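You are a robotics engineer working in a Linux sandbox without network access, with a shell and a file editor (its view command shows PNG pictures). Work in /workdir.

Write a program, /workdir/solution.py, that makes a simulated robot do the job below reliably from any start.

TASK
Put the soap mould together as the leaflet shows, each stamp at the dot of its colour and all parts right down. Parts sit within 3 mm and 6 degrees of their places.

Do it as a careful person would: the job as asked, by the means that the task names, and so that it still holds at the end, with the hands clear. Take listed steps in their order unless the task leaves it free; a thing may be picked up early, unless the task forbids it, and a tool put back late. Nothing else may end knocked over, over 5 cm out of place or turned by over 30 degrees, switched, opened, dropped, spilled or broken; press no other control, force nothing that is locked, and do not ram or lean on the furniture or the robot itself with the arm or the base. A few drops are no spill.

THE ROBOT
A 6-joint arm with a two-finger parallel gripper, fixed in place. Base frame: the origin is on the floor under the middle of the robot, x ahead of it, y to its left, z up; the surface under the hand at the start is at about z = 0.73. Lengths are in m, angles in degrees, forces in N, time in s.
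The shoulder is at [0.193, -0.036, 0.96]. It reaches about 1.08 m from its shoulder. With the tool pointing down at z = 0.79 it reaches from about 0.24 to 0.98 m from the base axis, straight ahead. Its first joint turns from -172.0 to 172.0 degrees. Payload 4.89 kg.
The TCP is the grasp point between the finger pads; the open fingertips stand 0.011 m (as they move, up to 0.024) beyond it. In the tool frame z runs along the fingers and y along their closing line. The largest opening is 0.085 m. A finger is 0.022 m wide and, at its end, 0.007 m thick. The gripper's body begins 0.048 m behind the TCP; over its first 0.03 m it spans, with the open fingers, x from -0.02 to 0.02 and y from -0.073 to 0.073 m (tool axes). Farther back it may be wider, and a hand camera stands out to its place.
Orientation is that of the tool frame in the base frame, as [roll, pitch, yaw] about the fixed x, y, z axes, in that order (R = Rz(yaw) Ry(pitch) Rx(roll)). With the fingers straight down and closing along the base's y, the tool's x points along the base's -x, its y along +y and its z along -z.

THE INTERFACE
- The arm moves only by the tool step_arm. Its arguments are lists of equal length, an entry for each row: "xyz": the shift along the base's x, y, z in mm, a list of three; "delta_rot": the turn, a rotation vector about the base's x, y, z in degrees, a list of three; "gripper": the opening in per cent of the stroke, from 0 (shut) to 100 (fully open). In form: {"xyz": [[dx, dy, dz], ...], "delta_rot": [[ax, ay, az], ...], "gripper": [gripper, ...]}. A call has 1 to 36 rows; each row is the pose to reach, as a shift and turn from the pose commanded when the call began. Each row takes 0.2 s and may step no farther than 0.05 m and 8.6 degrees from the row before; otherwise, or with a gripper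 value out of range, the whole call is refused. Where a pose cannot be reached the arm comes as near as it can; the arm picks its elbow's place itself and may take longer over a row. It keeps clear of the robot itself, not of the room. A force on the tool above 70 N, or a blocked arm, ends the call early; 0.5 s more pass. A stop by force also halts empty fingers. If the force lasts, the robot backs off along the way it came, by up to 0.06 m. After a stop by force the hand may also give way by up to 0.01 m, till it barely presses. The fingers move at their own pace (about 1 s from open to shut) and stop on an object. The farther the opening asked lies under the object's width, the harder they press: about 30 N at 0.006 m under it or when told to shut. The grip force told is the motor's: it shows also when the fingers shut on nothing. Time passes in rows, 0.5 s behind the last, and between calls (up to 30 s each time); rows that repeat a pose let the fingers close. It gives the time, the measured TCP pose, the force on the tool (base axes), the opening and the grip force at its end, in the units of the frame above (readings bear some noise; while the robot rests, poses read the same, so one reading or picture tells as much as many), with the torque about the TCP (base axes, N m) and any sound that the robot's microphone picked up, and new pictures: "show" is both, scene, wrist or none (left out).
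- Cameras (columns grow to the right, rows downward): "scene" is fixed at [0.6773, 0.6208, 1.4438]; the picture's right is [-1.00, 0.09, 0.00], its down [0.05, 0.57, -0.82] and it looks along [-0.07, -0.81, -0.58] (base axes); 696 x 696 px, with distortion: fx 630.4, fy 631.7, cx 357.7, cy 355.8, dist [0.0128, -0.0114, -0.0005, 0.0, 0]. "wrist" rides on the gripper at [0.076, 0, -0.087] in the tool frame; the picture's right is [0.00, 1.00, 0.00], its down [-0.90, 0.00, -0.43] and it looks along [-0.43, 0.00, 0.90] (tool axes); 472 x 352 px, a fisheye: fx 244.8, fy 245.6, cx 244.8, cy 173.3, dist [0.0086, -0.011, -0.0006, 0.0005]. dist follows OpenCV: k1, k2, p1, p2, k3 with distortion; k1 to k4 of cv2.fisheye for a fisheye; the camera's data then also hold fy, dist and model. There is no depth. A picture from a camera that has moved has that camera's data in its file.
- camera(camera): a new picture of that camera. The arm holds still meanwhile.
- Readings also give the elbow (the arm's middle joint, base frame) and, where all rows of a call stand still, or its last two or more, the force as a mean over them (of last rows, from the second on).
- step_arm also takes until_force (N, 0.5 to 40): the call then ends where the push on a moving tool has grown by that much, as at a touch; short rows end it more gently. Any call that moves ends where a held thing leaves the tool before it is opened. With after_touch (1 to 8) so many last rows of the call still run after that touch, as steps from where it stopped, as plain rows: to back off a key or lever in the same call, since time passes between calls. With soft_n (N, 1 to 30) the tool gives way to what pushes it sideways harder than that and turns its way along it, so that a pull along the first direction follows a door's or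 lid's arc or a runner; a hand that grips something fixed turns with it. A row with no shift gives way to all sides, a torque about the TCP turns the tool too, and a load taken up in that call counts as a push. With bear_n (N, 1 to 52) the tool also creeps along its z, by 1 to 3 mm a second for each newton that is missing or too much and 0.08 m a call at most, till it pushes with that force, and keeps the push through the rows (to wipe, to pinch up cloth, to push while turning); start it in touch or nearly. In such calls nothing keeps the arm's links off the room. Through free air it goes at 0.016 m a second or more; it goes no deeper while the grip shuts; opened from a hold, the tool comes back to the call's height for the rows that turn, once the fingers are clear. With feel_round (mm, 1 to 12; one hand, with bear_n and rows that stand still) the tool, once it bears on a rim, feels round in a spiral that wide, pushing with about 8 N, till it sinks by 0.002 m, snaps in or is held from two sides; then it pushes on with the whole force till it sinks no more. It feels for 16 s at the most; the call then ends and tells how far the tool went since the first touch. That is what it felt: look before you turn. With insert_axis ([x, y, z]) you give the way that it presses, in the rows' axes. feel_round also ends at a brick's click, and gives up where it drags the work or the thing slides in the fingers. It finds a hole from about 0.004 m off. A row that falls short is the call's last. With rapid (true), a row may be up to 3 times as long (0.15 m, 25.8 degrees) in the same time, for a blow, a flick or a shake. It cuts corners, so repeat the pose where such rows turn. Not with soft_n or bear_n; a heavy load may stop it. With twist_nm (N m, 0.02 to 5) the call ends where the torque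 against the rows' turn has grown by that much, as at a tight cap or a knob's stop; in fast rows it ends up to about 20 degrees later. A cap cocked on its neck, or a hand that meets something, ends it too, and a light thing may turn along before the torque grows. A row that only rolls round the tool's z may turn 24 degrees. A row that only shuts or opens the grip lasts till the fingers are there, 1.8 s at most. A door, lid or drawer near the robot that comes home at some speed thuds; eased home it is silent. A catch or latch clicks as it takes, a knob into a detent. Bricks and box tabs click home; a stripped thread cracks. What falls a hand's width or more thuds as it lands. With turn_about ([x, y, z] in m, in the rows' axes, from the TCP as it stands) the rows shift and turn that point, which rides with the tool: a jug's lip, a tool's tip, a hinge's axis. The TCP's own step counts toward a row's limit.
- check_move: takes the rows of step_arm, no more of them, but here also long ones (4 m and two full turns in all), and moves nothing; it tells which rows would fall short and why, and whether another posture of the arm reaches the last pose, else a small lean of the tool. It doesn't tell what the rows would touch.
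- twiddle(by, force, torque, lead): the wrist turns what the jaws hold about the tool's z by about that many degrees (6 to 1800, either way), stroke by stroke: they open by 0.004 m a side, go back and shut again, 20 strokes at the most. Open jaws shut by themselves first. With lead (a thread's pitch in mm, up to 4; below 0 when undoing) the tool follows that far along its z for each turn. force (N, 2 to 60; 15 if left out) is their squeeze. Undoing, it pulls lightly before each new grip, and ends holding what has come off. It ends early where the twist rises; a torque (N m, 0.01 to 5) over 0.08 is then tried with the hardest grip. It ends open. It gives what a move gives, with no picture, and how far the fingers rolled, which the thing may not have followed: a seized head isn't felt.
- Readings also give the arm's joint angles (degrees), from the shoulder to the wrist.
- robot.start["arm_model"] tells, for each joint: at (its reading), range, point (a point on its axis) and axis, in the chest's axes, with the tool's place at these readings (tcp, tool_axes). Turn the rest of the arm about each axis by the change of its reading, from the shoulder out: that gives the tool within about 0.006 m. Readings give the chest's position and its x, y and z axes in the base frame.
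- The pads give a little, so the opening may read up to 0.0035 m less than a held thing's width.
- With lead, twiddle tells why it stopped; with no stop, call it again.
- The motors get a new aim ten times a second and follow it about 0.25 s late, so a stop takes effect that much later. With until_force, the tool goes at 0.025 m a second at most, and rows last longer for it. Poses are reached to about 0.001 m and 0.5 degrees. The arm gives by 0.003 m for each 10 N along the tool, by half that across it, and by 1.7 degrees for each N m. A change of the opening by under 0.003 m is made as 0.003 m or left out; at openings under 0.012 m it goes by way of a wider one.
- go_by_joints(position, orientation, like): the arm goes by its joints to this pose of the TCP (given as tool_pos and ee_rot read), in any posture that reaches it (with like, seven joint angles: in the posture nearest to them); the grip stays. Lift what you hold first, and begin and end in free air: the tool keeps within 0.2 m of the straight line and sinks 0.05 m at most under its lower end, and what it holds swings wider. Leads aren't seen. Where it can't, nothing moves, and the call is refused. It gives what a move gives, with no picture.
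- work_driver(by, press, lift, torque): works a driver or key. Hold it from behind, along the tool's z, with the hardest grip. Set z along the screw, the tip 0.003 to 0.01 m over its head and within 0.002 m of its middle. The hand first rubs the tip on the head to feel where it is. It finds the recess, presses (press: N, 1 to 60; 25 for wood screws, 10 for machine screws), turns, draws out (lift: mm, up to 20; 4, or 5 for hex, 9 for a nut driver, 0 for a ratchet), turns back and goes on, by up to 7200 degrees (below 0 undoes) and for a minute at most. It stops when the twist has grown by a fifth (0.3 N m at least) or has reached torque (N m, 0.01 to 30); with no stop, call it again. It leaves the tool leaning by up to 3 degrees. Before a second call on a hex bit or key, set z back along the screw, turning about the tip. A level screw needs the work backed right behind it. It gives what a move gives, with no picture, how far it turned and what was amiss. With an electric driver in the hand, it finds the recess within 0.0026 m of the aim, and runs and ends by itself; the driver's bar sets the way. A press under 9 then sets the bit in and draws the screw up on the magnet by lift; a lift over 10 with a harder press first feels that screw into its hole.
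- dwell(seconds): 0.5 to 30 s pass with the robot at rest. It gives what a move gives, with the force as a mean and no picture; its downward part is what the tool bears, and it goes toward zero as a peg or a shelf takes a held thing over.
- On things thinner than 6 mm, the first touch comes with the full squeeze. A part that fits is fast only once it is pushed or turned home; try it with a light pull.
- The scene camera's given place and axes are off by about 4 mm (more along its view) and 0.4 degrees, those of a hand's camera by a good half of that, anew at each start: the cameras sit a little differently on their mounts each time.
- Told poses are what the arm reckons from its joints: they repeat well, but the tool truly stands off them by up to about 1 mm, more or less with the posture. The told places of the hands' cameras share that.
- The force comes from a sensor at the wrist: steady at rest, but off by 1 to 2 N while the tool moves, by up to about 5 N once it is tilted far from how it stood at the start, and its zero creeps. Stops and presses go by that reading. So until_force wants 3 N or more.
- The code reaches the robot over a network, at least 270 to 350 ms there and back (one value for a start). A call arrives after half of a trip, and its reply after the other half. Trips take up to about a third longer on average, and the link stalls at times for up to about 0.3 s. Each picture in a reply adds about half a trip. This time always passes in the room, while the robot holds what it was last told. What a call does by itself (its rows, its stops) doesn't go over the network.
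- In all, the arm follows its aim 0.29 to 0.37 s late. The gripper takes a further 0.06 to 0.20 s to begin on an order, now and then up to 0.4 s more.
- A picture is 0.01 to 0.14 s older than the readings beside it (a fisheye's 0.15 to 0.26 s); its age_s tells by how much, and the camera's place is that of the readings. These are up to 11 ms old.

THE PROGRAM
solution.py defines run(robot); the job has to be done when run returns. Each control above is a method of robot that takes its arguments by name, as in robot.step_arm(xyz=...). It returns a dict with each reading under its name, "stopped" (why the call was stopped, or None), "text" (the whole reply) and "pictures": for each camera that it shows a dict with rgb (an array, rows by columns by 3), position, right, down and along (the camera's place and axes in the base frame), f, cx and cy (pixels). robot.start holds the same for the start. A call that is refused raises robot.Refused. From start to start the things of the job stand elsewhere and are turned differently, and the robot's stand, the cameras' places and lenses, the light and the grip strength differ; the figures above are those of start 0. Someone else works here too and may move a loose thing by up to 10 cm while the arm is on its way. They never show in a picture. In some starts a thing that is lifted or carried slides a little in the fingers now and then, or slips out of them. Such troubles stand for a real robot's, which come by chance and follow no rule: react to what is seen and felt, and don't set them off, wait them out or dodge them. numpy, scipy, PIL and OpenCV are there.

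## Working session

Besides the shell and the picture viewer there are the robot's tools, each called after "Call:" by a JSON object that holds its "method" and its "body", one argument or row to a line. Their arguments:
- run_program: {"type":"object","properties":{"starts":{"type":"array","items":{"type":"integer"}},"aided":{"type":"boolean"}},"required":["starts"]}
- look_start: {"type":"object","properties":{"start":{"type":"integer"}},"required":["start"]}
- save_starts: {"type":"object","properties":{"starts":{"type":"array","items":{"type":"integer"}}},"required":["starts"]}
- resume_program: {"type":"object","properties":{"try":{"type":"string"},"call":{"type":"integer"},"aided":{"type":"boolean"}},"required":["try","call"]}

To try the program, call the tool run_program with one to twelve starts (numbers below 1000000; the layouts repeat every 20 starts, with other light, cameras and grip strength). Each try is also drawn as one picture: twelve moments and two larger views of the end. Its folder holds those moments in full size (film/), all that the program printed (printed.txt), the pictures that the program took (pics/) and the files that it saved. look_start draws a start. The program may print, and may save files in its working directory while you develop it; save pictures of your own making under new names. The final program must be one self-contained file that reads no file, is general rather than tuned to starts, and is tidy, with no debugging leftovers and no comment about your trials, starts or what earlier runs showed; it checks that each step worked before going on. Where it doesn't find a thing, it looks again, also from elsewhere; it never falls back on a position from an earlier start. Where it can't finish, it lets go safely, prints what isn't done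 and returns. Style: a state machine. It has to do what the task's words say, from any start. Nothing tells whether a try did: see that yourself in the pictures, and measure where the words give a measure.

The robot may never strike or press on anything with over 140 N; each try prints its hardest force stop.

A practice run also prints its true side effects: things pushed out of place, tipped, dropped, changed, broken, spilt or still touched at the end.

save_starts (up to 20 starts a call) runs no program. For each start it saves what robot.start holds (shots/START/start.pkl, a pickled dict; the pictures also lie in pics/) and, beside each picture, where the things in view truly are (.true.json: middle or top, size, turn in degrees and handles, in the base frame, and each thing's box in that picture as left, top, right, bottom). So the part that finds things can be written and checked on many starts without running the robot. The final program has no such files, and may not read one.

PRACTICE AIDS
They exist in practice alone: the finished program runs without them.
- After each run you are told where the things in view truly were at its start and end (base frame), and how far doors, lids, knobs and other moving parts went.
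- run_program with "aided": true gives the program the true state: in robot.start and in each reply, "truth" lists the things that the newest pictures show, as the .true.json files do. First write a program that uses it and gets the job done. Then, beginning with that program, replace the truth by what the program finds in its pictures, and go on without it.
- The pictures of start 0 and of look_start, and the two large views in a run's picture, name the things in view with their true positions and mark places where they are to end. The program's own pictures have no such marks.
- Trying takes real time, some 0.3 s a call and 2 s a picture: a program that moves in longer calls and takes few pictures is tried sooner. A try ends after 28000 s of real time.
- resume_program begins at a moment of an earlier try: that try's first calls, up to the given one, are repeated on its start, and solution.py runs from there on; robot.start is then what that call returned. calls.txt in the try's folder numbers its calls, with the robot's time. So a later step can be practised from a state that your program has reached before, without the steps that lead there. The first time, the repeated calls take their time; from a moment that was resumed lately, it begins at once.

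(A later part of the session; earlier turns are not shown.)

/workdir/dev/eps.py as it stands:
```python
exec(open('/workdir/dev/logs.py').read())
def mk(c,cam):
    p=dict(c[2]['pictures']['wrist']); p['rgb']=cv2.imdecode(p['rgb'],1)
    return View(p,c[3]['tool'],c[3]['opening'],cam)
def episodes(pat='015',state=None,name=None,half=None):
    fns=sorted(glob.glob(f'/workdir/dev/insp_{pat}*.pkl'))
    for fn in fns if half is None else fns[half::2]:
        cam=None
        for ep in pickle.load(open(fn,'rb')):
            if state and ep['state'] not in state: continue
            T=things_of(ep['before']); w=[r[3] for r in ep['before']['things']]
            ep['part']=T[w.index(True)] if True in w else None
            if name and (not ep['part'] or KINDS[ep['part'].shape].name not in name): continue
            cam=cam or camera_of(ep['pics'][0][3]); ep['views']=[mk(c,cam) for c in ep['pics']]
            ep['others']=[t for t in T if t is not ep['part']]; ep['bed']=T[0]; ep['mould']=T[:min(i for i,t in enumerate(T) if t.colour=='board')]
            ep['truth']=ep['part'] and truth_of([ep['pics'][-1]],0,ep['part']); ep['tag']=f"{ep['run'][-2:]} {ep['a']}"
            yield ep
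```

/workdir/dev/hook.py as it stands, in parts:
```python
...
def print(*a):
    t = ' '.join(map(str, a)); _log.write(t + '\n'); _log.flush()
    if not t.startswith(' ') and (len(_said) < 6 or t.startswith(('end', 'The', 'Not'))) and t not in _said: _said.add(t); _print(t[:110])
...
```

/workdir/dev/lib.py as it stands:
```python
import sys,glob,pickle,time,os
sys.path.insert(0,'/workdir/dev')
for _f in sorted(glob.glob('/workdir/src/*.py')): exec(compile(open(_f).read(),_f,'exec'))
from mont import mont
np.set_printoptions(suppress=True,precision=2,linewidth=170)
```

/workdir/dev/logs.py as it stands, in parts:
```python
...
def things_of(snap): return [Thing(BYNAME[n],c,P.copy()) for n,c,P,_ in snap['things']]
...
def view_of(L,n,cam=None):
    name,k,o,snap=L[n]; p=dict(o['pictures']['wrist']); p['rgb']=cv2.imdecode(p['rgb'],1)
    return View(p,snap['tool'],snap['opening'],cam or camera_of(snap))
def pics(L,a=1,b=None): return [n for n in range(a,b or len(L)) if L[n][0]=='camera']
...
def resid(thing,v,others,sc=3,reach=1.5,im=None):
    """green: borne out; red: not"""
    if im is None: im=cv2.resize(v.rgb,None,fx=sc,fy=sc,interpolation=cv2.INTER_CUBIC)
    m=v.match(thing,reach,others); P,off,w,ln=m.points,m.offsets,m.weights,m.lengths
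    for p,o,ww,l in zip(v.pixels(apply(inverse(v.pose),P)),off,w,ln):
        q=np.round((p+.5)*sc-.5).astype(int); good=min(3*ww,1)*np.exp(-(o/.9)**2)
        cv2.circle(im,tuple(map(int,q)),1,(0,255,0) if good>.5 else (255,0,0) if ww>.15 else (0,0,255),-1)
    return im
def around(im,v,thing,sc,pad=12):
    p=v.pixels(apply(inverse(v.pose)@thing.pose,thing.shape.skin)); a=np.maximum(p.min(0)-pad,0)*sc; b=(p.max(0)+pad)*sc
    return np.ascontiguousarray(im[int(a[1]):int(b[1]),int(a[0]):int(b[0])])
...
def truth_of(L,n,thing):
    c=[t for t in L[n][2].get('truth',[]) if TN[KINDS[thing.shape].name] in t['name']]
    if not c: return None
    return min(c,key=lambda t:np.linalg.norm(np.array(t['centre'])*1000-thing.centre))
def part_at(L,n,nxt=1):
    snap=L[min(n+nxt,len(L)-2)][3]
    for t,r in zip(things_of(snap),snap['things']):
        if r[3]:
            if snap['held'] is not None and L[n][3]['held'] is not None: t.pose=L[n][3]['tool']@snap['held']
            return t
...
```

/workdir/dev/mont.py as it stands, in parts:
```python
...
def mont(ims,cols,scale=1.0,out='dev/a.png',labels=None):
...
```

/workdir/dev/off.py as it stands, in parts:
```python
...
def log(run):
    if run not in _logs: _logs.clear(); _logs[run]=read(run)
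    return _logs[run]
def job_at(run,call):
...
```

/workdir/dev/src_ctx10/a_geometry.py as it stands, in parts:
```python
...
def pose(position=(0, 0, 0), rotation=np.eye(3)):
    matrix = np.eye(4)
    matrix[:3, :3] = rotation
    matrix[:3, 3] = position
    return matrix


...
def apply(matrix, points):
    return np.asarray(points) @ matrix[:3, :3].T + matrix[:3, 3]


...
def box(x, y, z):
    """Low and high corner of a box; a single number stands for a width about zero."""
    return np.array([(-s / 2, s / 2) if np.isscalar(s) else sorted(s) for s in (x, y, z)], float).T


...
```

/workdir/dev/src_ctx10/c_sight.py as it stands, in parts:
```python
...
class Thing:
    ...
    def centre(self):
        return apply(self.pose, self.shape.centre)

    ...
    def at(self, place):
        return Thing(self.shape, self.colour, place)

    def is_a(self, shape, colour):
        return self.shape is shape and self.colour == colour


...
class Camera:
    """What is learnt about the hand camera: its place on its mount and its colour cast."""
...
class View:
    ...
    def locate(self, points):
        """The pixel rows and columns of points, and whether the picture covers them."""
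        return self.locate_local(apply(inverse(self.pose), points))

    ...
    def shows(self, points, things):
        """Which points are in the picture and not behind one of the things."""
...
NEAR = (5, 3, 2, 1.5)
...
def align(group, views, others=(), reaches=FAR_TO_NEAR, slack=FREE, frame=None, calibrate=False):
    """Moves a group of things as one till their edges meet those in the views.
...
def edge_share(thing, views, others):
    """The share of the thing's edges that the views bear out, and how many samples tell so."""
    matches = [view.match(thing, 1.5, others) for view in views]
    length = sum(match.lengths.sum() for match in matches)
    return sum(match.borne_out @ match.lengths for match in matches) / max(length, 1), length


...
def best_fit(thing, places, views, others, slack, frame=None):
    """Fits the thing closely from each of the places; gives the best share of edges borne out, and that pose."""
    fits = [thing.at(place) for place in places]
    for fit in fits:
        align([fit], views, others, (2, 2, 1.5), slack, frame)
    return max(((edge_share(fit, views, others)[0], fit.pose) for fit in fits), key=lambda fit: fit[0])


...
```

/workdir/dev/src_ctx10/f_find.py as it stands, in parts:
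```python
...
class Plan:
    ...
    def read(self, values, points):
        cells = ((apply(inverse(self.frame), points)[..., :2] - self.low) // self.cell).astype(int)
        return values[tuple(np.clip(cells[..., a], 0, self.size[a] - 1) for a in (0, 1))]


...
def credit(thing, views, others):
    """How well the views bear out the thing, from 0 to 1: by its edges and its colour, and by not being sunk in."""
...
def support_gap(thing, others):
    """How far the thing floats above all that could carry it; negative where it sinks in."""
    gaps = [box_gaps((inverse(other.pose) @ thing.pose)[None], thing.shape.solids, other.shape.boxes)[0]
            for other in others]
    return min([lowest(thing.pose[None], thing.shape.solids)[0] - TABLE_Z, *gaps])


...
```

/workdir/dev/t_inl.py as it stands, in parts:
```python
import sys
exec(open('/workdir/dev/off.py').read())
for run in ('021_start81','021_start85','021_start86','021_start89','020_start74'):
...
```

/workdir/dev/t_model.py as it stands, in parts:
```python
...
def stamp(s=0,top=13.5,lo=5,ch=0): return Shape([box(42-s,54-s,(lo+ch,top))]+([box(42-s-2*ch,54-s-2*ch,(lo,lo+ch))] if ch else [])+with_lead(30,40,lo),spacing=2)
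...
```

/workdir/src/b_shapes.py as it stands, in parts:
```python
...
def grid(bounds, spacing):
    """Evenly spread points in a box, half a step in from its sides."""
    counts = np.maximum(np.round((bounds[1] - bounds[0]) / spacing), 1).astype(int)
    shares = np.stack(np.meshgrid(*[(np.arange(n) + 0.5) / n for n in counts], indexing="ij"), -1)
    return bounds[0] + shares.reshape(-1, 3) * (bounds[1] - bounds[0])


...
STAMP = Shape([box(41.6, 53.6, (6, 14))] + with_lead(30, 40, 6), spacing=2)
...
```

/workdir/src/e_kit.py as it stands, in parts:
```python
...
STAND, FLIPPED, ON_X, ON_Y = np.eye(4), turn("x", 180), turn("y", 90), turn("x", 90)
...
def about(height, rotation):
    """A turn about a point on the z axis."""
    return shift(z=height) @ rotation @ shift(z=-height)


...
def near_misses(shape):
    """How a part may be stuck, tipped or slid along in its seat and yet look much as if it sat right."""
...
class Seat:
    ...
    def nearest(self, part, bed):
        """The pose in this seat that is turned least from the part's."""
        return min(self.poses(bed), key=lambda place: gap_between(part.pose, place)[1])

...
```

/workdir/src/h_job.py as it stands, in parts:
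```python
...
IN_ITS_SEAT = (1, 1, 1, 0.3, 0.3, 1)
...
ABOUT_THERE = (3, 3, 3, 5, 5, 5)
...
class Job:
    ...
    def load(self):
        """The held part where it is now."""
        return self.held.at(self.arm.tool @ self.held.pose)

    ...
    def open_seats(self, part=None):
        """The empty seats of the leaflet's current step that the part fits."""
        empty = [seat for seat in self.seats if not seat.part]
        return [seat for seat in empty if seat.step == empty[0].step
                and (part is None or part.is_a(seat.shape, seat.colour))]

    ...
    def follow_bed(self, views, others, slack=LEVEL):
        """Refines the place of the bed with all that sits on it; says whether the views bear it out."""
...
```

Call:
{"method": "run_program", "body": {
  "starts": [100,101,102,103,104,105,106,107,108,109],
  "aided": true
}}

```text
start 100: the program ran to its end; ended at 1314 s after 598 calls; force stops 0; side effects: none; picture: runs/024_start100/film.png
truly, at the start (base frame, m): soap mould bed middle [0.536, -0.333, 0.741], turned -133.0 degrees; purple soap stamp middle [0.205, -0.549, 0.749], turned -25.0 degrees; green soap stamp middle [0.285, -0.34, 0.747], turned -65.0 degrees; yellow soap stamp middle [0.296, -0.458, 0.749], turned -45.0 degrees; pink soap stamp middle [0.147, -0.457, 0.749], turned -150.0 degrees; long mould wall middle [0.86, -0.007, 0.761], turned 102.0 degrees; short mould wall middle [0.676, -0.116, 0.762], turned -25.0 degrees; brass yoke middle [0.506, -0.147, 0.746], turned 177.0 degrees; long mould wall middle [0.746, -0.066, 0.764], turned -41.0 degrees; short mould wall middle [0.732, -0.341, 0.75], turned -85.0 degrees; brass yoke middle [0.823, -0.217, 0.752], turned 0.0 degrees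; white divider middle [0.368, -0.502, 0.77], turned -135.0 degrees; white divider middle [0.322, -0.548, 0.77], turned -135.0 degrees; white divider middle [0.276, -0.594, 0.77], turned -135.0 degrees; red locking pin middle [0.436, -0.547, 0.777], turned -135.0 degrees; red locking pin middle [0.398, -0.585, 0.777], turned -135.0 degrees
truly, at the end (base frame, m): soap mould bed middle [0.536, -0.333, 0.741], turned -133.0 degrees; purple soap stamp middle [0.584, -0.28, 0.754], turned 47.0 degrees; green soap stamp middle [0.552, -0.315, 0.754], turned -133.0 degrees; yellow soap stamp middle [0.519, -0.351, 0.754], turned 47.0 degrees; pink soap stamp middle [0.487, -0.386, 0.754], turned -133.0 degrees; long mould wall middle [0.562, -0.357, 0.769], turned 47.0 degrees; short mould wall middle [0.468, -0.406, 0.772], turned -133.0 degrees; brass yoke middle [0.603, -0.259, 0.786], turned -133.0 degrees; long mould wall middle [0.509, -0.308, 0.769], turned -133.0 degrees; short mould wall middle [0.603, -0.259, 0.772], turned -133.0 degrees; brass yoke middle [0.468, -0.406, 0.786], turned 47.0 degrees; white divider middle [0.503, -0.368, 0.78], turned -133.0 degrees; white divider middle [0.535, -0.333, 0.78], turned -133.0 degrees; white divider middle [0.568, -0.297, 0.78], turned -133.0 degrees; red locking pin middle [0.593, -0.217, 0.773], turned -93.0 degrees; red locking pin middle [0.646, -0.266, 0.773], turned -115.0 degrees
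verify: the long wall may not sit right
The mould is put together.
end calls 598 pics 208 t 1314 cpu 155 loose 0 setbacks 1 MB 274

start 101: the program ran to its end; ended at 1389 s after 645 calls; force stops 0; side effects: none; picture: runs/024_start101/film.png
truly, at the start (base frame, m): soap mould bed middle [0.7, -0.36, 0.741], turned -135.0 degrees; purple soap stamp middle [0.408, -0.558, 0.749], turned -53.0 degrees; green soap stamp middle [0.437, -0.447, 0.749], turned -53.0 degrees; yellow soap stamp middle [0.523, -0.471, 0.749], turned -24.0 degrees; pink soap stamp middle [0.372, -0.409, 0.737], turned 43.0 degrees; long mould wall middle [1.046, -0.07, 0.752], turned 117.0 degrees; short mould wall middle [0.807, -0.158, 0.762], turned 143.0 degrees; brass yoke middle [0.867, -0.227, 0.752], turned 91.0 degrees; long mould wall middle [0.915, -0.09, 0.764], turned -50.0 degrees; short mould wall middle [0.967, -0.3, 0.75], turned 106.0 degrees; brass yoke middle [0.693, -0.177, 0.746], turned 81.0 degrees; white divider middle [0.545, -0.556, 0.77], turned -143.0 degrees; white divider middle [0.494, -0.596, 0.77], turned -143.0 degrees; white divider middle [0.442, -0.635, 0.77], turned -143.0 degrees; red locking pin middle [0.607, -0.61, 0.777], turned -143.0 degrees; red locking pin middle [0.564, -0.643, 0.777], turned -143.0 degrees
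truly, at the end (base frame, m): soap mould bed middle [0.7, -0.36, 0.741], turned -135.0 degrees; purple soap stamp middle [0.751, -0.309, 0.754], turned 45.0 degrees; green soap stamp middle [0.717, -0.343, 0.754], turned 45.0 degrees; yellow soap stamp middle [0.683, -0.377, 0.754], turned 45.0 degrees; pink soap stamp middle [0.649, -0.411, 0.754], turned 45.0 degrees; long mould wall middle [0.726, -0.386, 0.769], turned 45.0 degrees; short mould wall middle [0.63, -0.431, 0.772], turned 45.0 degrees; brass yoke middle [0.772, -0.289, 0.786], turned 45.0 degrees; long mould wall middle [0.675, -0.335, 0.769], turned -135.0 degrees; short mould wall middle [0.771, -0.29, 0.772], turned 45.0 degrees; brass yoke middle [0.63, -0.431, 0.786], turned 45.0 degrees; white divider middle [0.666, -0.394, 0.78], turned -135.0 degrees; white divider middle [0.7, -0.36, 0.78], turned -135.0 degrees; white divider middle [0.734, -0.326, 0.78], turned -135.0 degrees; red locking pin middle [0.587, -0.423, 0.773], turned -114.0 degrees; red locking pin middle [0.638, -0.473, 0.773], turned -111.0 degrees
lift: the divider slipped out of the fingers
inspect: the divider has been moved
The mould is put together.
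end calls 645 pics 230 t 1389 cpu 175 loose 0 setbacks 2 MB 228

start 102: the program ran to its end; ended at 1452 s after 647 calls; force stops 0; side effects: none; picture: runs/024_start102/film.png
truly, at the start (base frame, m): soap mould bed middle [0.639, -0.224, 0.741], turned -134.0 degrees; purple soap stamp middle [0.297, -0.518, 0.74], turned -172.0 degrees; green soap stamp middle [0.324, -0.3, 0.749], turned -156.0 degrees; yellow soap stamp middle [0.366, -0.387, 0.749], turned 161.0 degrees; pink soap stamp middle [0.211, -0.373, 0.744], turned -140.0 degrees; long mould wall middle [0.919, 0.059, 0.764], turned -49.0 degrees; short mould wall middle [0.832, -0.196, 0.756], turned 174.0 degrees; brass yoke middle [0.731, 0.01, 0.758], turned 43.0 degrees; long mould wall middle [0.841, 0.041, 0.764], turned -46.0 degrees; short mould wall middle [0.846, -0.051, 0.762], turned -136.0 degrees; brass yoke middle [0.765, -0.26, 0.746], turned -64.0 degrees; white divider middle [0.474, -0.396, 0.77], turned -135.0 degrees; white divider middle [0.428, -0.442, 0.77], turned -135.0 degrees; white divider middle [0.382, -0.488, 0.77], turned -135.0 degrees; red locking pin middle [0.542, -0.441, 0.777], turned -135.0 degrees; red locking pin middle [0.504, -0.479, 0.777], turned -135.0 degrees
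truly, at the end (base frame, m): soap mould bed middle [0.639, -0.224, 0.741], turned -134.0 degrees; purple soap stamp middle [0.689, -0.173, 0.754], turned -134.0 degrees; green soap stamp middle [0.656, -0.207, 0.754], turned -134.0 degrees; yellow soap stamp middle [0.622, -0.242, 0.754], turned -134.0 degrees; pink soap stamp middle [0.589, -0.276, 0.754], turned 46.0 degrees; long mould wall middle [0.613, -0.199, 0.769], turned -134.0 degrees; short mould wall middle [0.569, -0.296, 0.772], turned -134.0 degrees; brass yoke middle [0.709, -0.153, 0.786], turned 46.0 degrees; long mould wall middle [0.665, -0.249, 0.769], turned 46.0 degrees; short mould wall middle [0.708, -0.153, 0.772], turned -134.0 degrees; brass yoke middle [0.57, -0.296, 0.786], turned -134.0 degrees; white divider middle [0.606, -0.259, 0.78], turned -134.0 degrees; white divider middle [0.638, -0.224, 0.78], turned -134.0 degrees; white divider middle [0.673, -0.189, 0.78], turned -134.0 degrees; red locking pin middle [0.579, -0.338, 0.773], turned -129.0 degrees; red locking pin middle [0.527, -0.288, 0.773], turned -125.0 degrees
carry: the green stamp slipped out of the fingers
The mould is put together.
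end calls 647 pics 223 t 1452 cpu 183 loose 0 setbacks 1 MB 299

start 103: the program ran to its end; ended at 1472 s after 650 calls; force stops 0; side effects: none; picture: runs/024_start103/film.png
truly, at the start (base frame, m): soap mould bed middle [0.736, -0.325, 0.741], turned -135.0 degrees; purple soap stamp middle [0.444, -0.512, 0.749], turned 23.0 degrees; green soap stamp middle [0.482, -0.31, 0.74], turned -52.0 degrees; yellow soap stamp middle [0.521, -0.414, 0.749], turned 25.0 degrees; pink soap stamp middle [0.392, -0.438, 0.749], turned -3.0 degrees; long mould wall middle [1.026, 0.026, 0.762], turned -20.0 degrees; short mould wall middle [0.741, -0.162, 0.75], turned -120.0 degrees; brass yoke middle [0.612, -0.256, 0.746], turned 168.0 degrees; long mould wall middle [0.966, -0.071, 0.764], turned -53.0 degrees; short mould wall middle [0.976, -0.297, 0.736], turned 28.0 degrees; brass yoke middle [0.905, -0.401, 0.746], turned 35.0 degrees; white divider middle [0.58, -0.502, 0.77], turned -135.0 degrees; white divider middle [0.534, -0.548, 0.77], turned -135.0 degrees; white divider middle [0.488, -0.594, 0.77], turned -135.0 degrees; red locking pin middle [0.648, -0.547, 0.777], turned -135.0 degrees; red locking pin middle [0.61, -0.585, 0.777], turned -135.0 degrees
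truly, at the end (base frame, m): soap mould bed middle [0.736, -0.325, 0.741], turned -135.0 degrees; purple soap stamp middle [0.787, -0.274, 0.754], turned 45.0 degrees; green soap stamp middle [0.752, -0.308, 0.754], turned 45.0 degrees; yellow soap stamp middle [0.719, -0.342, 0.754], turned 45.0 degrees; pink soap stamp middle [0.684, -0.376, 0.754], turned 45.0 degrees; long mould wall middle [0.761, -0.351, 0.769], turned 45.0 degrees; short mould wall middle [0.665, -0.396, 0.772], turned -135.0 degrees; brass yoke middle [0.806, -0.255, 0.786], turned -135.0 degrees; long mould wall middle [0.71, -0.3, 0.769], turned -135.0 degrees; short mould wall middle [0.806, -0.254, 0.772], turned -135.0 degrees; brass yoke middle [0.665, -0.396, 0.786], turned -135.0 degrees; white divider middle [0.701, -0.36, 0.78], turned -135.0 degrees; white divider middle [0.735, -0.325, 0.78], turned -135.0 degrees; white divider middle [0.769, -0.292, 0.78], turned -135.0 degrees; red locking pin middle [0.798, -0.212, 0.773], turned -160.0 degrees; red locking pin middle [0.849, -0.263, 0.773], turned -164.0 degrees
The mould is put together.
end calls 650 pics 217 t 1471 cpu 219 loose 0 setbacks 0 MB 265

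start 104: the program ran to its end; ended at 1281 s after 578 calls; force stops 0; side effects: none; picture: runs/024_start104/film.png
truly, at the start (base frame, m): soap mould bed middle [0.677, -0.406, 0.741], turned -135.0 degrees; purple soap stamp middle [0.338, -0.683, 0.743], turned 154.0 degrees; green soap stamp middle [0.421, -0.46, 0.749], turned 142.0 degrees; yellow soap stamp middle [0.437, -0.529, 0.749], turned -45.0 degrees; pink soap stamp middle [0.269, -0.55, 0.749], turned -130.0 degrees; long mould wall middle [0.993, -0.014, 0.752], turned -76.0 degrees; short mould wall middle [0.61, -0.261, 0.75], turned -101.0 degrees; brass yoke middle [0.89, -0.393, 0.746], turned 116.0 degrees; long mould wall middle [0.88, -0.116, 0.764], turned -49.0 degrees; short mould wall middle [0.892, -0.256, 0.762], turned 137.0 degrees; brass yoke middle [0.827, -0.39, 0.746], turned 132.0 degrees; white divider middle [0.509, -0.573, 0.77], turned -135.0 degrees; white divider middle [0.463, -0.619, 0.77], turned -135.0 degrees; white divider middle [0.417, -0.665, 0.77], turned -135.0 degrees; red locking pin middle [0.577, -0.618, 0.777], turned -135.0 degrees; red locking pin middle [0.539, -0.656, 0.777], turned -135.0 degrees
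truly, at the end (base frame, m): soap mould bed middle [0.677, -0.406, 0.741], turned -135.0 degrees; purple soap stamp middle [0.728, -0.355, 0.754], turned -135.0 degrees; green soap stamp middle [0.694, -0.389, 0.754], turned -136.0 degrees; yellow soap stamp middle [0.659, -0.423, 0.754], turned 44.0 degrees; pink soap stamp middle [0.626, -0.456, 0.754], turned -136.0 degrees; long mould wall middle [0.702, -0.431, 0.769], turned 45.0 degrees; short mould wall middle [0.606, -0.476, 0.772], turned -135.0 degrees; brass yoke middle [0.606, -0.475, 0.786], turned 44.0 degrees; long mould wall middle [0.652, -0.38, 0.769], turned -135.0 degrees; short mould wall middle [0.748, -0.336, 0.772], turned 45.0 degrees; brass yoke middle [0.748, -0.335, 0.786], turned 44.0 degrees; white divider middle [0.642, -0.439, 0.78], turned -136.0 degrees; white divider middle [0.677, -0.405, 0.78], turned -135.0 degrees; white divider middle [0.711, -0.371, 0.78], turned -136.0 degrees; red locking pin middle [0.564, -0.467, 0.773], turned -138.0 degrees; red locking pin middle [0.74, -0.293, 0.773], turned -102.0 degrees
The mould is put together.
end calls 578 pics 199 t 1281 cpu 146 loose 0 setbacks 0 MB 241

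start 105: the program ran to its end; ended at 1513 s after 696 calls; force stops 0; side effects: none; picture: runs/024_start105/film.png
truly, at the start (base frame, m): soap mould bed middle [0.703, -0.433, 0.741], turned -137.0 degrees; purple soap stamp middle [0.409, -0.628, 0.749], turned -45.0 degrees; green soap stamp middle [0.403, -0.446, 0.74], turned -131.0 degrees; yellow soap stamp middle [0.52, -0.454, 0.737], turned 54.0 degrees; pink soap stamp middle [0.352, -0.548, 0.749], turned -119.0 degrees; long mould wall middle [1.013, -0.217, 0.764], turned -51.0 degrees; short mould wall middle [0.938, -0.368, 0.757], turned -138.0 degrees; brass yoke middle [0.7, -0.281, 0.746], turned -26.0 degrees; long mould wall middle [0.917, -0.167, 0.764], turned -49.0 degrees; short mould wall middle [0.881, -0.497, 0.75], turned -172.0 degrees; brass yoke middle [0.849, -0.18, 0.758], turned -147.0 degrees; white divider middle [0.545, -0.608, 0.77], turned -135.0 degrees; white divider middle [0.499, -0.654, 0.77], turned -135.0 degrees; white divider middle [0.453, -0.7, 0.77], turned -135.0 degrees; red locking pin middle [0.613, -0.653, 0.777], turned -135.0 degrees; red locking pin middle [0.574, -0.691, 0.777], turned -135.0 degrees
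truly, at the end (base frame, m): soap mould bed middle [0.703, -0.433, 0.741], turned -137.0 degrees; purple soap stamp middle [0.755, -0.384, 0.759], turned -136.0 degrees; green soap stamp middle [0.721, -0.417, 0.754], turned -136.0 degrees; yellow soap stamp middle [0.686, -0.449, 0.754], turned 44.0 degrees; pink soap stamp middle [0.651, -0.483, 0.754], turned -137.0 degrees; long mould wall middle [0.728, -0.459, 0.769], turned 43.0 degrees; short mould wall middle [0.631, -0.502, 0.772], turned -137.0 degrees; brass yoke middle [0.631, -0.502, 0.786], turned 44.0 degrees; long mould wall middle [0.679, -0.407, 0.769], turned -136.0 degrees; short mould wall middle [0.776, -0.364, 0.772], turned -137.0 degrees; brass yoke middle [0.776, -0.364, 0.786], turned -136.0 degrees; white divider middle [0.669, -0.466, 0.78], turned -137.0 degrees; white divider middle [0.704, -0.433, 0.78], turned -137.0 degrees; white divider middle [0.738, -0.399, 0.78], turned -136.0 degrees; red locking pin middle [0.818, -0.373, 0.773], turned -123.0 degrees; red locking pin middle [0.638, -0.544, 0.773], turned -113.0 degrees
pick: the pink stamp is not where it was
carry: the green stamp slipped out of the fingers
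carry: the purple stamp slipped out of the fingers
The mould is put together.
end calls 696 pics 245 t 1513 cpu 188 loose 0 setbacks 3 MB 275

start 106: the program ran to its end; ended at 1783 s after 730 calls; force stops 0; side effects: none; picture: runs/024_start106/film.png
truly, at the start (base frame, m): soap mould bed middle [0.721, -0.321, 0.741], turned -140.0 degrees; purple soap stamp middle [0.436, -0.623, 0.746], turned 80.0 degrees; green soap stamp middle [0.458, -0.408, 0.749], turned -45.0 degrees; yellow soap stamp middle [0.508, -0.458, 0.749], turned -45.0 degrees; pink soap stamp middle [0.311, -0.483, 0.744], turned 33.0 degrees; long mould wall middle [1.05, 0.01, 0.745], turned 116.0 degrees; short mould wall middle [1.006, -0.263, 0.736], turned 16.0 degrees; brass yoke middle [0.922, -0.205, 0.752], turned -45.0 degrees; long mould wall middle [0.957, -0.069, 0.764], turned -51.0 degrees; short mould wall middle [0.907, -0.142, 0.762], turned 22.0 degrees; brass yoke middle [0.895, -0.366, 0.746], turned 126.0 degrees; white divider middle [0.58, -0.502, 0.77], turned -135.0 degrees; white divider middle [0.534, -0.548, 0.77], turned -135.0 degrees; white divider middle [0.488, -0.594, 0.77], turned -135.0 degrees; red locking pin middle [0.648, -0.547, 0.777], turned -135.0 degrees; red locking pin middle [0.61, -0.585, 0.777], turned -135.0 degrees
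truly, at the end (base frame, m): soap mould bed middle [0.72, -0.319, 0.741], turned -141.0 degrees; purple soap stamp middle [0.776, -0.274, 0.754], turned -141.0 degrees; green soap stamp middle [0.739, -0.304, 0.754], turned 39.0 degrees; yellow soap stamp middle [0.702, -0.335, 0.754], turned 39.0 degrees; pink soap stamp middle [0.665, -0.365, 0.754], turned 39.0 degrees; long mould wall middle [0.743, -0.346, 0.769], turned 39.0 degrees; short mould wall middle [0.643, -0.382, 0.772], turned 39.0 degrees; brass yoke middle [0.643, -0.382, 0.786], turned -140.0 degrees; long mould wall middle [0.698, -0.291, 0.769], turned -141.0 degrees; short mould wall middle [0.798, -0.255, 0.772], turned 39.0 degrees; brass yoke middle [0.798, -0.255, 0.786], turned 39.0 degrees; white divider middle [0.684, -0.349, 0.78], turned -141.0 degrees; white divider middle [0.721, -0.318, 0.78], turned -141.0 degrees; white divider middle [0.757, -0.288, 0.78], turned -141.0 degrees; red locking pin middle [0.602, -0.369, 0.773], turned -118.0 degrees; red locking pin middle [0.84, -0.268, 0.773], turned -110.0 degrees
insert: the pink stamp slipped out of the fingers
The mould is put together.
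end calls 730 pics 247 t 1782 cpu 333 loose 0 setbacks 1 MB 226

start 107: the program ran to its end; ended at 1445 s after 660 calls; force stops 0; side effects: none; picture: runs/024_start107/film.png
truly, at the start (base frame, m): soap mould bed middle [0.629, -0.273, 0.741], turned -133.0 degrees; purple soap stamp middle [0.242, -0.509, 0.744], turned 125.0 degrees; green soap stamp middle [0.34, -0.345, 0.749], turned 133.0 degrees; yellow soap stamp middle [0.414, -0.411, 0.749], turned 161.0 degrees; pink soap stamp middle [0.263, -0.397, 0.745], turned -62.0 degrees; long mould wall middle [0.881, 0.087, 0.761], turned 108.0 degrees; short mould wall middle [0.718, -0.019, 0.762], turned -110.0 degrees; brass yoke middle [0.776, -0.089, 0.758], turned 120.0 degrees; long mould wall middle [0.845, -0.031, 0.764], turned -45.0 degrees; short mould wall middle [0.787, -0.303, 0.75], turned 15.0 degrees; brass yoke middle [0.878, -0.258, 0.752], turned -138.0 degrees; white divider middle [0.474, -0.467, 0.77], turned -135.0 degrees; white divider middle [0.428, -0.512, 0.77], turned -135.0 degrees; white divider middle [0.382, -0.558, 0.77], turned -135.0 degrees; red locking pin middle [0.542, -0.512, 0.777], turned -135.0 degrees; red locking pin middle [0.504, -0.55, 0.777], turned -135.0 degrees
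truly, at the end (base frame, m): soap mould bed middle [0.629, -0.273, 0.741], turned -133.0 degrees; purple soap stamp middle [0.678, -0.219, 0.754], turned -133.0 degrees; green soap stamp middle [0.646, -0.255, 0.754], turned -133.0 degrees; yellow soap stamp middle [0.613, -0.29, 0.754], turned -133.0 degrees; pink soap stamp middle [0.58, -0.326, 0.754], turned 47.0 degrees; long mould wall middle [0.655, -0.297, 0.769], turned 47.0 degrees; short mould wall middle [0.561, -0.346, 0.772], turned -133.0 degrees; brass yoke middle [0.561, -0.346, 0.786], turned 47.0 degrees; long mould wall middle [0.602, -0.248, 0.769], turned -133.0 degrees; short mould wall middle [0.696, -0.198, 0.772], turned 47.0 degrees; brass yoke middle [0.696, -0.199, 0.786], turned -134.0 degrees; white divider middle [0.596, -0.307, 0.78], turned -133.0 degrees; white divider middle [0.628, -0.272, 0.78], turned -133.0 degrees; white divider middle [0.661, -0.237, 0.78], turned -133.0 degrees; red locking pin middle [0.739, -0.206, 0.773], turned -103.0 degrees; red locking pin middle [0.518, -0.339, 0.773], turned -143.0 degrees
carry: the yellow stamp slipped out of the fingers
carry: the divider slipped out of the fingers
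The mould is put together.
end calls 660 pics 232 t 1444 cpu 184 loose 0 setbacks 2 MB 281

start 108: the program ran to its end; ended at 1348 s after 587 calls; force stops 0; side effects: none; picture: runs/024_start108/film.png
truly, at the start (base frame, m): soap mould bed middle [0.699, -0.372, 0.741], turned -140.0 degrees; purple soap stamp middle [0.409, -0.557, 0.749], turned -45.0 degrees; green soap stamp middle [0.399, -0.426, 0.749], turned -179.0 degrees; yellow soap stamp middle [0.503, -0.469, 0.749], turned 73.0 degrees; pink soap stamp middle [0.308, -0.48, 0.743], turned 150.0 degrees; long mould wall middle [0.956, -0.07, 0.764], turned -43.0 degrees; short mould wall middle [0.827, -0.107, 0.762], turned -133.0 degrees; brass yoke middle [0.755, -0.131, 0.752], turned 177.0 degrees; long mould wall middle [0.919, -0.111, 0.764], turned -43.0 degrees; short mould wall middle [0.942, -0.234, 0.762], turned -147.0 degrees; brass yoke middle [0.853, -0.223, 0.752], turned -17.0 degrees; white divider middle [0.544, -0.537, 0.77], turned -135.0 degrees; white divider middle [0.499, -0.583, 0.77], turned -135.0 degrees; white divider middle [0.453, -0.629, 0.77], turned -135.0 degrees; red locking pin middle [0.612, -0.583, 0.777], turned -135.0 degrees; red locking pin middle [0.574, -0.621, 0.777], turned -135.0 degrees
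truly, at the end (base frame, m): soap mould bed middle [0.699, -0.372, 0.741], turned -140.0 degrees; purple soap stamp middle [0.754, -0.325, 0.754], turned 40.0 degrees; green soap stamp middle [0.717, -0.357, 0.754], turned -139.0 degrees; yellow soap stamp middle [0.68, -0.388, 0.754], turned 40.0 degrees; pink soap stamp middle [0.644, -0.419, 0.754], turned -140.0 degrees; long mould wall middle [0.676, -0.345, 0.769], turned -140.0 degrees; short mould wall middle [0.775, -0.308, 0.772], turned -140.0 degrees; brass yoke middle [0.776, -0.308, 0.786], turned -140.0 degrees; long mould wall middle [0.722, -0.4, 0.769], turned 40.0 degrees; short mould wall middle [0.623, -0.437, 0.772], turned -140.0 degrees; brass yoke middle [0.623, -0.437, 0.786], turned 40.0 degrees; white divider middle [0.662, -0.403, 0.78], turned -140.0 degrees; white divider middle [0.699, -0.372, 0.78], turned -140.0 degrees; white divider middle [0.736, -0.341, 0.78], turned -140.0 degrees; red locking pin middle [0.581, -0.425, 0.773], turned -142.0 degrees; red locking pin middle [0.816, -0.32, 0.774], turned -102.0 degrees
The mould is put together.
end calls 587 pics 202 t 1347 cpu 158 loose 0 setbacks 0 MB 291

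start 109: the program ran to its end; ended at 1387 s after 619 calls; force stops 0; side effects: none; picture: runs/024_start109/film.png
truly, at the start (base frame, m): soap mould bed middle [0.703, -0.357, 0.741], turned -133.0 degrees; purple soap stamp middle [0.408, -0.537, 0.749], turned -145.0 degrees; green soap stamp middle [0.422, -0.443, 0.749], turned -45.0 degrees; yellow soap stamp middle [0.521, -0.452, 0.749], turned -140.0 degrees; pink soap stamp middle [0.315, -0.555, 0.749], turned -102.0 degrees; long mould wall middle [1.025, -0.057, 0.752], turned -46.0 degrees; short mould wall middle [0.849, -0.106, 0.762], turned 38.0 degrees; brass yoke middle [0.645, -0.229, 0.746], turned 34.0 degrees; long mould wall middle [0.916, -0.102, 0.764], turned -45.0 degrees; short mould wall middle [0.855, -0.384, 0.75], turned 42.0 degrees; brass yoke middle [0.936, -0.311, 0.736], turned 61.0 degrees; white divider middle [0.545, -0.537, 0.77], turned -135.0 degrees; white divider middle [0.499, -0.583, 0.77], turned -135.0 degrees; white divider middle [0.453, -0.629, 0.77], turned -135.0 degrees; red locking pin middle [0.613, -0.582, 0.777], turned -135.0 degrees; red locking pin middle [0.574, -0.621, 0.777], turned -135.0 degrees
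truly, at the end (base frame, m): soap mould bed middle [0.703, -0.357, 0.741], turned -133.0 degrees; purple soap stamp middle [0.753, -0.305, 0.754], turned -134.0 degrees; green soap stamp middle [0.72, -0.34, 0.754], turned 46.0 degrees; yellow soap stamp middle [0.687, -0.375, 0.754], turned -133.0 degrees; pink soap stamp middle [0.654, -0.409, 0.754], turned -134.0 degrees; long mould wall middle [0.729, -0.382, 0.769], turned 47.0 degrees; short mould wall middle [0.634, -0.43, 0.772], turned 46.0 degrees; brass yoke middle [0.771, -0.285, 0.786], turned 46.0 degrees; long mould wall middle [0.677, -0.332, 0.769], turned -133.0 degrees; short mould wall middle [0.772, -0.284, 0.772], turned 46.0 degrees; brass yoke middle [0.634, -0.43, 0.786], turned -134.0 degrees; white divider middle [0.67, -0.393, 0.78], turned -134.0 degrees; white divider middle [0.702, -0.357, 0.78], turned -134.0 degrees; white divider middle [0.735, -0.322, 0.78], turned -134.0 degrees; red locking pin middle [0.644, -0.472, 0.773], turned -130.0 degrees; red locking pin middle [0.814, -0.292, 0.773], turned -110.0 degrees
The mould is put together.
end calls 619 pics 210 t 1387 cpu 255 loose 0 setbacks 0 MB 285
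```

```bash
cd /workdir; ls runs/024_start105; awk '/purple stamp slipped/{f=1} /> pick.*long wall/{f=0} f' runs/024_start105/log.txt | grep -v "near\|> lift\|> carry" | sed 's/ pic [0-9]* t / t/; s/ cpu [0-9]*//' | tr '\n' '|' | sed 's/  */ /g; s/ purple stamp|/|/g' | cut -c1-3000; echo; grep "   seat" runs/024_start105/log.txt; python3 dev/t_acc.py 024 | sed 's/| ver>choo [0-9]* pin \[[^]]*\] t0 \?//g'
```

```text
calls.txt
film
film.png
log.txt
log0.pkl
log1.pkl
log2.pkl
pics
printed.txt
solution.py
table.pkl
carry: the purple stamp slipped out of the fingers| > recover call 165 t359| > survey call 166 t360| bed 0.65 [0.2 0.7 0. ]| stamp purple 581 0.77 credit 0.78 fresh 0.93 [ 806.87 -357.62 754.4 ] [0.01 0.01 1. ] 5| stamp purple 581 0.8 credit 0.78 fresh 0.93 [ 806.87 -357.62 754.4 ] [-0.01 -0.01 1. ] 5| stamp purple 581 0.75 credit 0.66 fresh 0.73 [ 812.52 -355.13 747.25] [-0.78 0. 0.63] 5| stamp purple 581 0.8 credit 0.78 fresh 0.93 [ 806.87 -357.62 754.4 ] [0.01 0.01 1. ] 5| stamp purple 581 0.61 credit 0.17 fresh 0.59 [ 806.46 -347.82 768.04] [-0.18 -0.88 0.44] 5| stamp purple 581 0.75 credit 0.78 fresh 0.93 [ 806.86 -357.63 754.4 ] [-0.01 -0.01 1. ] 5| found 2 17| > choose call 191 t404 | costs [-97.7 5.2]| > inspect call 191 t404| bed 0.66 [ 0.1 -0.1 -0.1]| inspect 0.87 [ 807. -358. 754.] [-0. -0. 1.]| plan 2.3 seat lean [0. 0.] | > pick call 195 t418| grip 54.0 54.0 [ 0.4 0.8 0.3 0.1 -0.1 -0.1]| > line_up call 208 t446| bed 0.84 [0.2 0.5 0.2]| bed 0.81 [-0.2 0.4 0. ]| > insert call 212 t451| bed 0.83 [-0.1 -0.1 0. ]| in 0.7 [ 0. -0.1 0.2]| > verify call 217 t460| bed 0.7 [ 0.2 -0.5 -0. ]| sits 0.76 [0.54 0. 0.38] rival 0.78 [0.66 0.24 0.52] col 0.99| > choose call 224 t470 | costs [4.9]| > inspect call 224 t470 yellow stamp| inspect 0.96 [ 520. -454. 737.]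 [0. 0. 1.]| plan 4.9 seat lean [0. 0.] | > pick call 228 t478 yellow stamp| grip 54.0 54.0 [ 0.3 0.5 0.4 -0.4 0.3 -0.3]| > line_up call 242 t511 yellow stamp| bed 0.8 [-0.2 -1. -0.1]| bed 0.79 [ 0. -0.2 0.1]| > insert call 246 t515 yellow stamp| bed 0.76 [ 0.2 0.1 -0. ]| in 0.3 [ 0. -0.3 -0.1]| > verify call 251 t524 yellow stamp| bed 0.71 [-0.3 0.2 -0.2]| sits 0.8 [0.47 0. 0.24] rival 0.91 [0.68 1.04 0.41] col 0.97| > choose call 258 t532 | costs [1.3 3.9]| > inspect call 258 t532 long wall| slots [0.91 0.8 ] [743. 771.] -0.09| inspect 0.82 [ 917. -166. 765.] [-0. 0. 1.]| plan 0.8 seat lean [0. 0.] |

100 | ver>insp 217 long wall [ 0.6  0.2 -0.1] t1 
101 
102 
103 | ins>pick 291 pin [ 0.   0.3 -1.7] t0 
104 | ins>pick 325 pin [-1.6 -0.3 -1.7] t0 
105 | ins>pick 191 purple stamp [-0.2 -0.8  4.7] t180 | ins>pick 330 pin [-1.   0.1 -2.5] t0 | ins>pick 359 pin [-0.9 -1.3 -3. ] t0 | ins>pick 446 short wall [-1.  -1.2 -1.6] t15
106 | ins>pick 155 pink stamp [ 0.7  0.4 -2.3] t21
107 
108
109
```

```bash
cd /workdir && cat > dev/t_105.py <<'E'
exec(open('/workdir/dev/off.py').read())
run='024_start105'; L=log(run); ims=[]
job=job_at(run,191); p=job.part; ns=pics(L,192,196); V=[view_of(L,n,job.camera) for n in ns]; O=job.others
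job.follow_bed(V,[p],(5,5,.001,.001,.001,3))
align([p],V,O,(8,6,*NEAR),ABOUT_THERE); print(truth_of(L,ns[-1],p))
for h in (None,7,8,9,10,11):
    q=p.at(p.pose@(about(h,FLIPPED) if h else STAND)); align([q],V,O,NEAR); print(h,q.centre.round(1),round(credit(q,V,O),2),np.round(edge_share(q,V,O),2),round(support_gap(q,O),1))
    if h in(None,10): ims+=[around(resid(q,v,O,4),v,q,4) for v in V]
job=job_at(run,217); ns=pics(L,218,225); V=[view_of(L,n,job.camera) for n in ns]; p=job.part; O=job.others
job.follow_bed(V,[p],(2,2,.001,.001,.001,1)); home=job.open_seats(p)[0].nearest(p,job.bed); print(truth_of(L,ns[-1],p))
for m in near_misses(STAMP):
    s,P=best_fit(p,[home@m],V,O,IN_ITS_SEAT); print(round(s,2),p.at(P).centre.round(1),P[2,2].round(2),round(support_gap(p.at(P),O),1))
ims+=[around(cv2.resize(v.rgb,None,fx=3,fy=3,interpolation=cv2.INTER_CUBIC),v,p,3) for v in V]
mont(ims,4)
E
python3 dev/t_105.py
```

```text
{'name': 'purple soap stamp', 'centre': [0.807, -0.359, 0.759], 'size': [0.042, 0.054, 0.014], 'yaw': -156.0, 'tilt': 180, 'foot_top_z': [0.752, 0.766]}
None [ 807.2 -358.1  754.4] 0.87 [  0.89 186.46] -2.9
7 [ 808.4 -358.1  763.6] 0.55 [  0.55 267.86] -0.1
8 [ 807.2 -358.2  760.3] 0.74 [  0.76 239.42] 0.9
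9 [ 807.3 -358.2  760.3] 0.74 [  0.76 239.41] 0.9
10 [ 807.3 -358.2  760.3] 0.75 [  0.76 239.41] 0.9
11 [ 807.3 -358.2  760.3] 0.75 [  0.76 239.41] 0.9
None
0.78 [ 756.2 -383.6  754.2] 1.0 -0.3
0.77 [ 756.3 -383.5  754.4] 1.0 -0.3
0.47 [ 755.5 -383.2  760.9] 1.0 1.9
0.68 [ 756.1 -383.5  760.1] -1.0 1.0
```

View /workdir/dev/a.png

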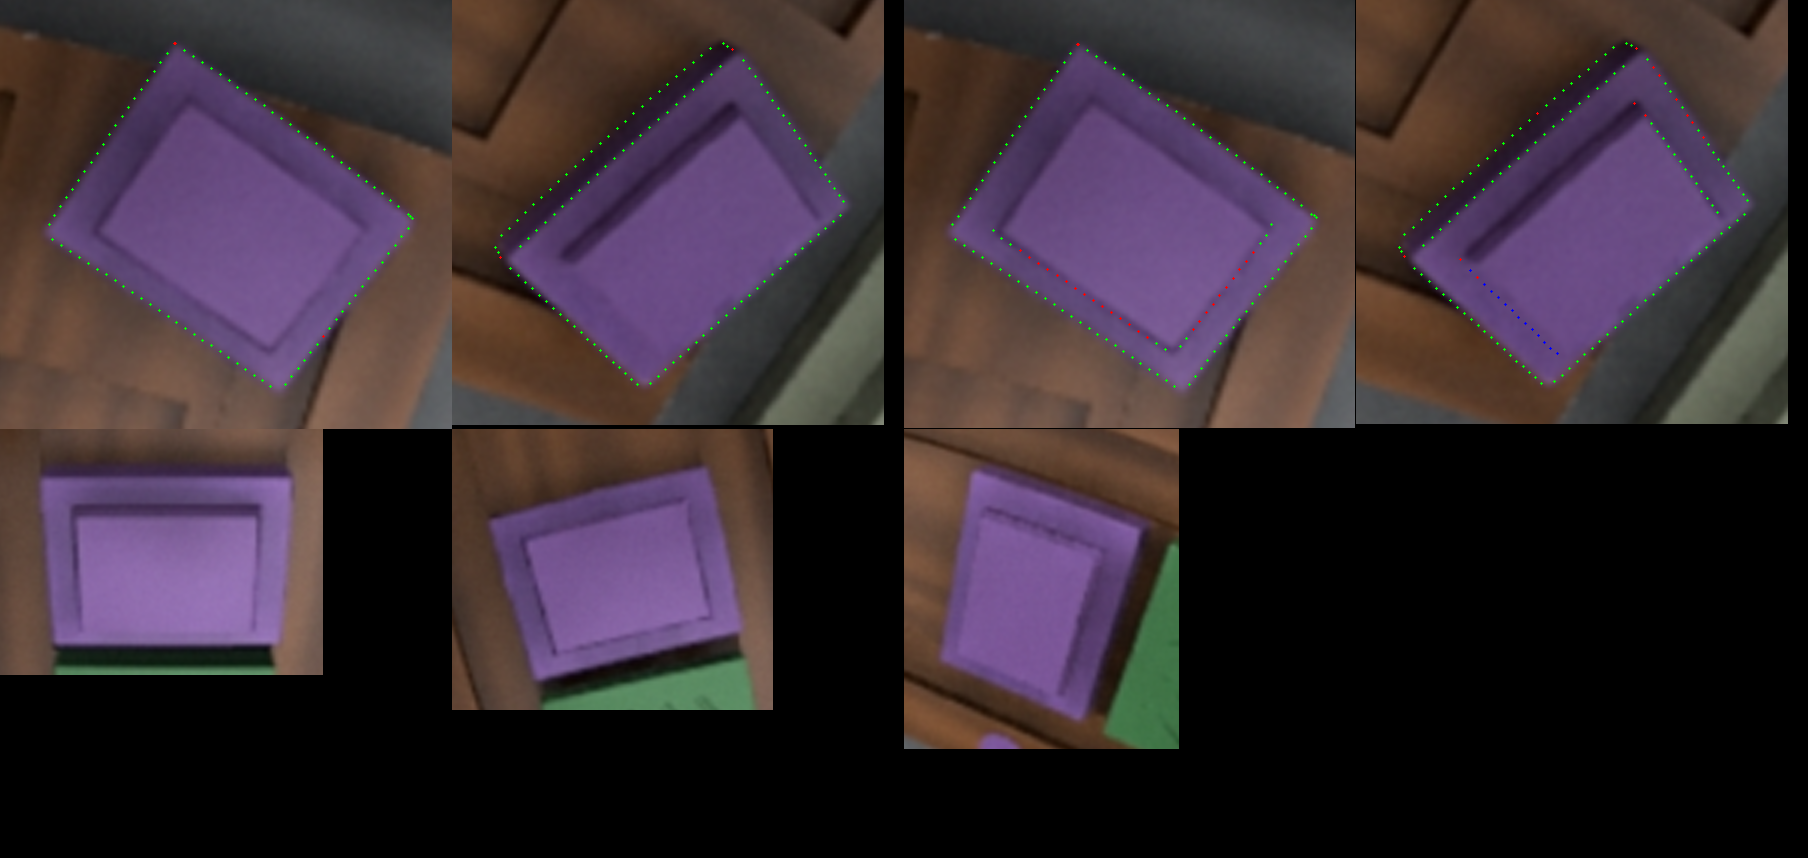

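```bash
cd /workdir; cat > dev/mk_faces.py <<'E'
exec(open('/workdir/dev/logs.py').read())
import os
out=[]
for run in sorted(r for r in os.listdir('runs') if r[:3] in('020','021','023','024') and os.path.exists(f'runs/{r}/log0.pkl')):
    L=read(run)
    marks=[(l.split()[1],int(l.split()[3])) for l in open(f'runs/{run}/log.txt') if l.startswith(' >')]
    for (st,a),(nx,b) in zip(marks,marks[1:]):
        ns=pics(L,a+1,b+1)
        if st not in('verify','inspect') or not ns or b+1>=len(L)-1: continue
        p=part_at(L,ns[-1],0)
        for q in things_of(L[b+1][3]):
            if q.shape is not STAMP: continue
            ts=[t for n in ns for t in L[n][2].get('truth',[]) if t['name']==q.colour+' soap stamp']
            tilt=ts[-1]['tilt'] if ts else 180 if run=='024_start105' and q.colour=='purple' and a>191 else None
            if tilt is not None and (p.is_a(STAMP,q.colour) or tilt>150 and a<330):
                out.append(dict(tag=f'{run[9:]} {st[:3]} {a} {q.colour}',tilt=tilt,colour=q.colour,own=p.is_a(STAMP,q.colour),pics=[L[n] for n in ns],after=L[b+1][3]))
for i in range(5): pickle.dump(out[i::5],open(f'dev/faces{i}.pkl','wb'))
print(len(out),[(e['tag'],e['tilt']) for e in out if e['tilt']>40])
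E
python3 dev/mk_faces.py; cat > dev/t_face.py <<'E'
exec(open('/workdir/dev/eps.py').read())
def ratio(stamp,views,others,sig=.8):
    under=min((stamp.pose@t for t in (STAND,about(10,FLIPPED))),key=lambda p:p[2,2])
    pts=grid(box(32,42,(0,4)),1)[::4]; pts[:,2]=2; inset=np.min((16,21)-abs(pts[:,:2]),1); P=apply(under,pts); tot=np.zeros(2); cnt=np.zeros(2); per=[]
    for v in views:
        g=ndimage.gaussian_gradient_magnitude(np.log(v.rgb.mean(2)+10),sig); r,c,_=v.locate(P); seen=v.shows(P,others)
        zones=np.array([inset<3,inset>7])&seen
        tot+=zones@g[r,c]; cnt+=zones.sum(1); per.append((zones@g[r,c]/np.maximum(zones.sum(1),1)*1000).round().astype(int).tolist())
    m=tot/np.maximum(cnt,1); return m[0]/max(m[1],1e-6),per
res=[]
for i in range(5):
    for e in pickle.load(open(f'dev/faces{i}.pkl','rb')):
        cam=Camera.__new__(Camera); cam.mount=e['pics'][0][3]['mount']; V=[mk(c,cam) for c in e['pics']]; T=things_of(e['after']); s=[t for t in T if t.is_a(STAMP,e['colour'])][0]
        r,per=ratio(s,V,[t for t in T if t is not s]); res.append((round(float(r),2),e['tag'],e['tilt'],per))
up=sorted(r for r in res if r[2]<40); print(len(up),np.percentile([r[0] for r in up],[5,50,90,97]))
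for r in up[-7:]: print(r)
print()
for r in sorted(r for r in res if r[2]>=40): print(r)
E
python3 dev/t_face.py
```

```text
352 [('64 ins 255 yellow', 145), ('105 ins 191 purple', 180), ('105 ver 217 purple', 180), ('105 ins 224 purple', 180), ('105 ver 251 purple', 180), ('105 ins 258 purple', 180), ('105 ver 286 purple', 180), ('105 ins 293 purple', 180), ('105 ver 323 purple', 180), ('107 ins 106 yellow', 42)]
342 [0.3  0.72 1.03 1.83]
(1.9, '93 ver 141 green', 0, [[23, 24], [13, 18], [121, 40]])
(1.93, '81 ver 157 green', 0, [[17, 19], [12, 15], [99, 32]])
(2.01, '83 ver 198 green', 0, [[16, 20], [11, 16], [115, 35]])
(2.09, '102 ver 132 yellow', 0, [[18, 29], [16, 21], [143, 34]])
(2.12, '84 ver 92 yellow', 0, [[17, 27], [17, 22], [170, 48]])
(2.17, '104 ver 127 yellow', 0, [[19, 29], [20, 27], [197, 53]])
(2.22, '64 ver 337 yellow', 0, [[27, 31], [22, 27], [200, 54]])

(0.0, '105 ins 224 purple', 180, [[0, 0], [0, 0]])
(0.0, '105 ins 258 purple', 180, [[0, 0], [0, 0]])
(0.0, '105 ins 293 purple', 180, [[0, 0], [0, 0]])
(0.9, '107 ins 106 yellow', 42, [[16, 30], [40, 32]])
(8.73, '105 ver 251 purple', 180, [[137, 4], [67, 4], [73, 16]])
(9.3, '64 ins 255 yellow', 145, [[57, 5], [52, 6]])
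(10.42, '105 ver 217 purple', 180, [[54, 6], [57, 6], [55, 4]])
(10.73, '105 ins 191 purple', 180, [[55, 6], [58, 5]])
(14.28, '105 ver 323 purple', 180, [[119, 8], [148, 8], [110, 10]])
(21.49, '105 ver 286 purple', 180, [[86, 0], [108, 5], [102, 4]])
```

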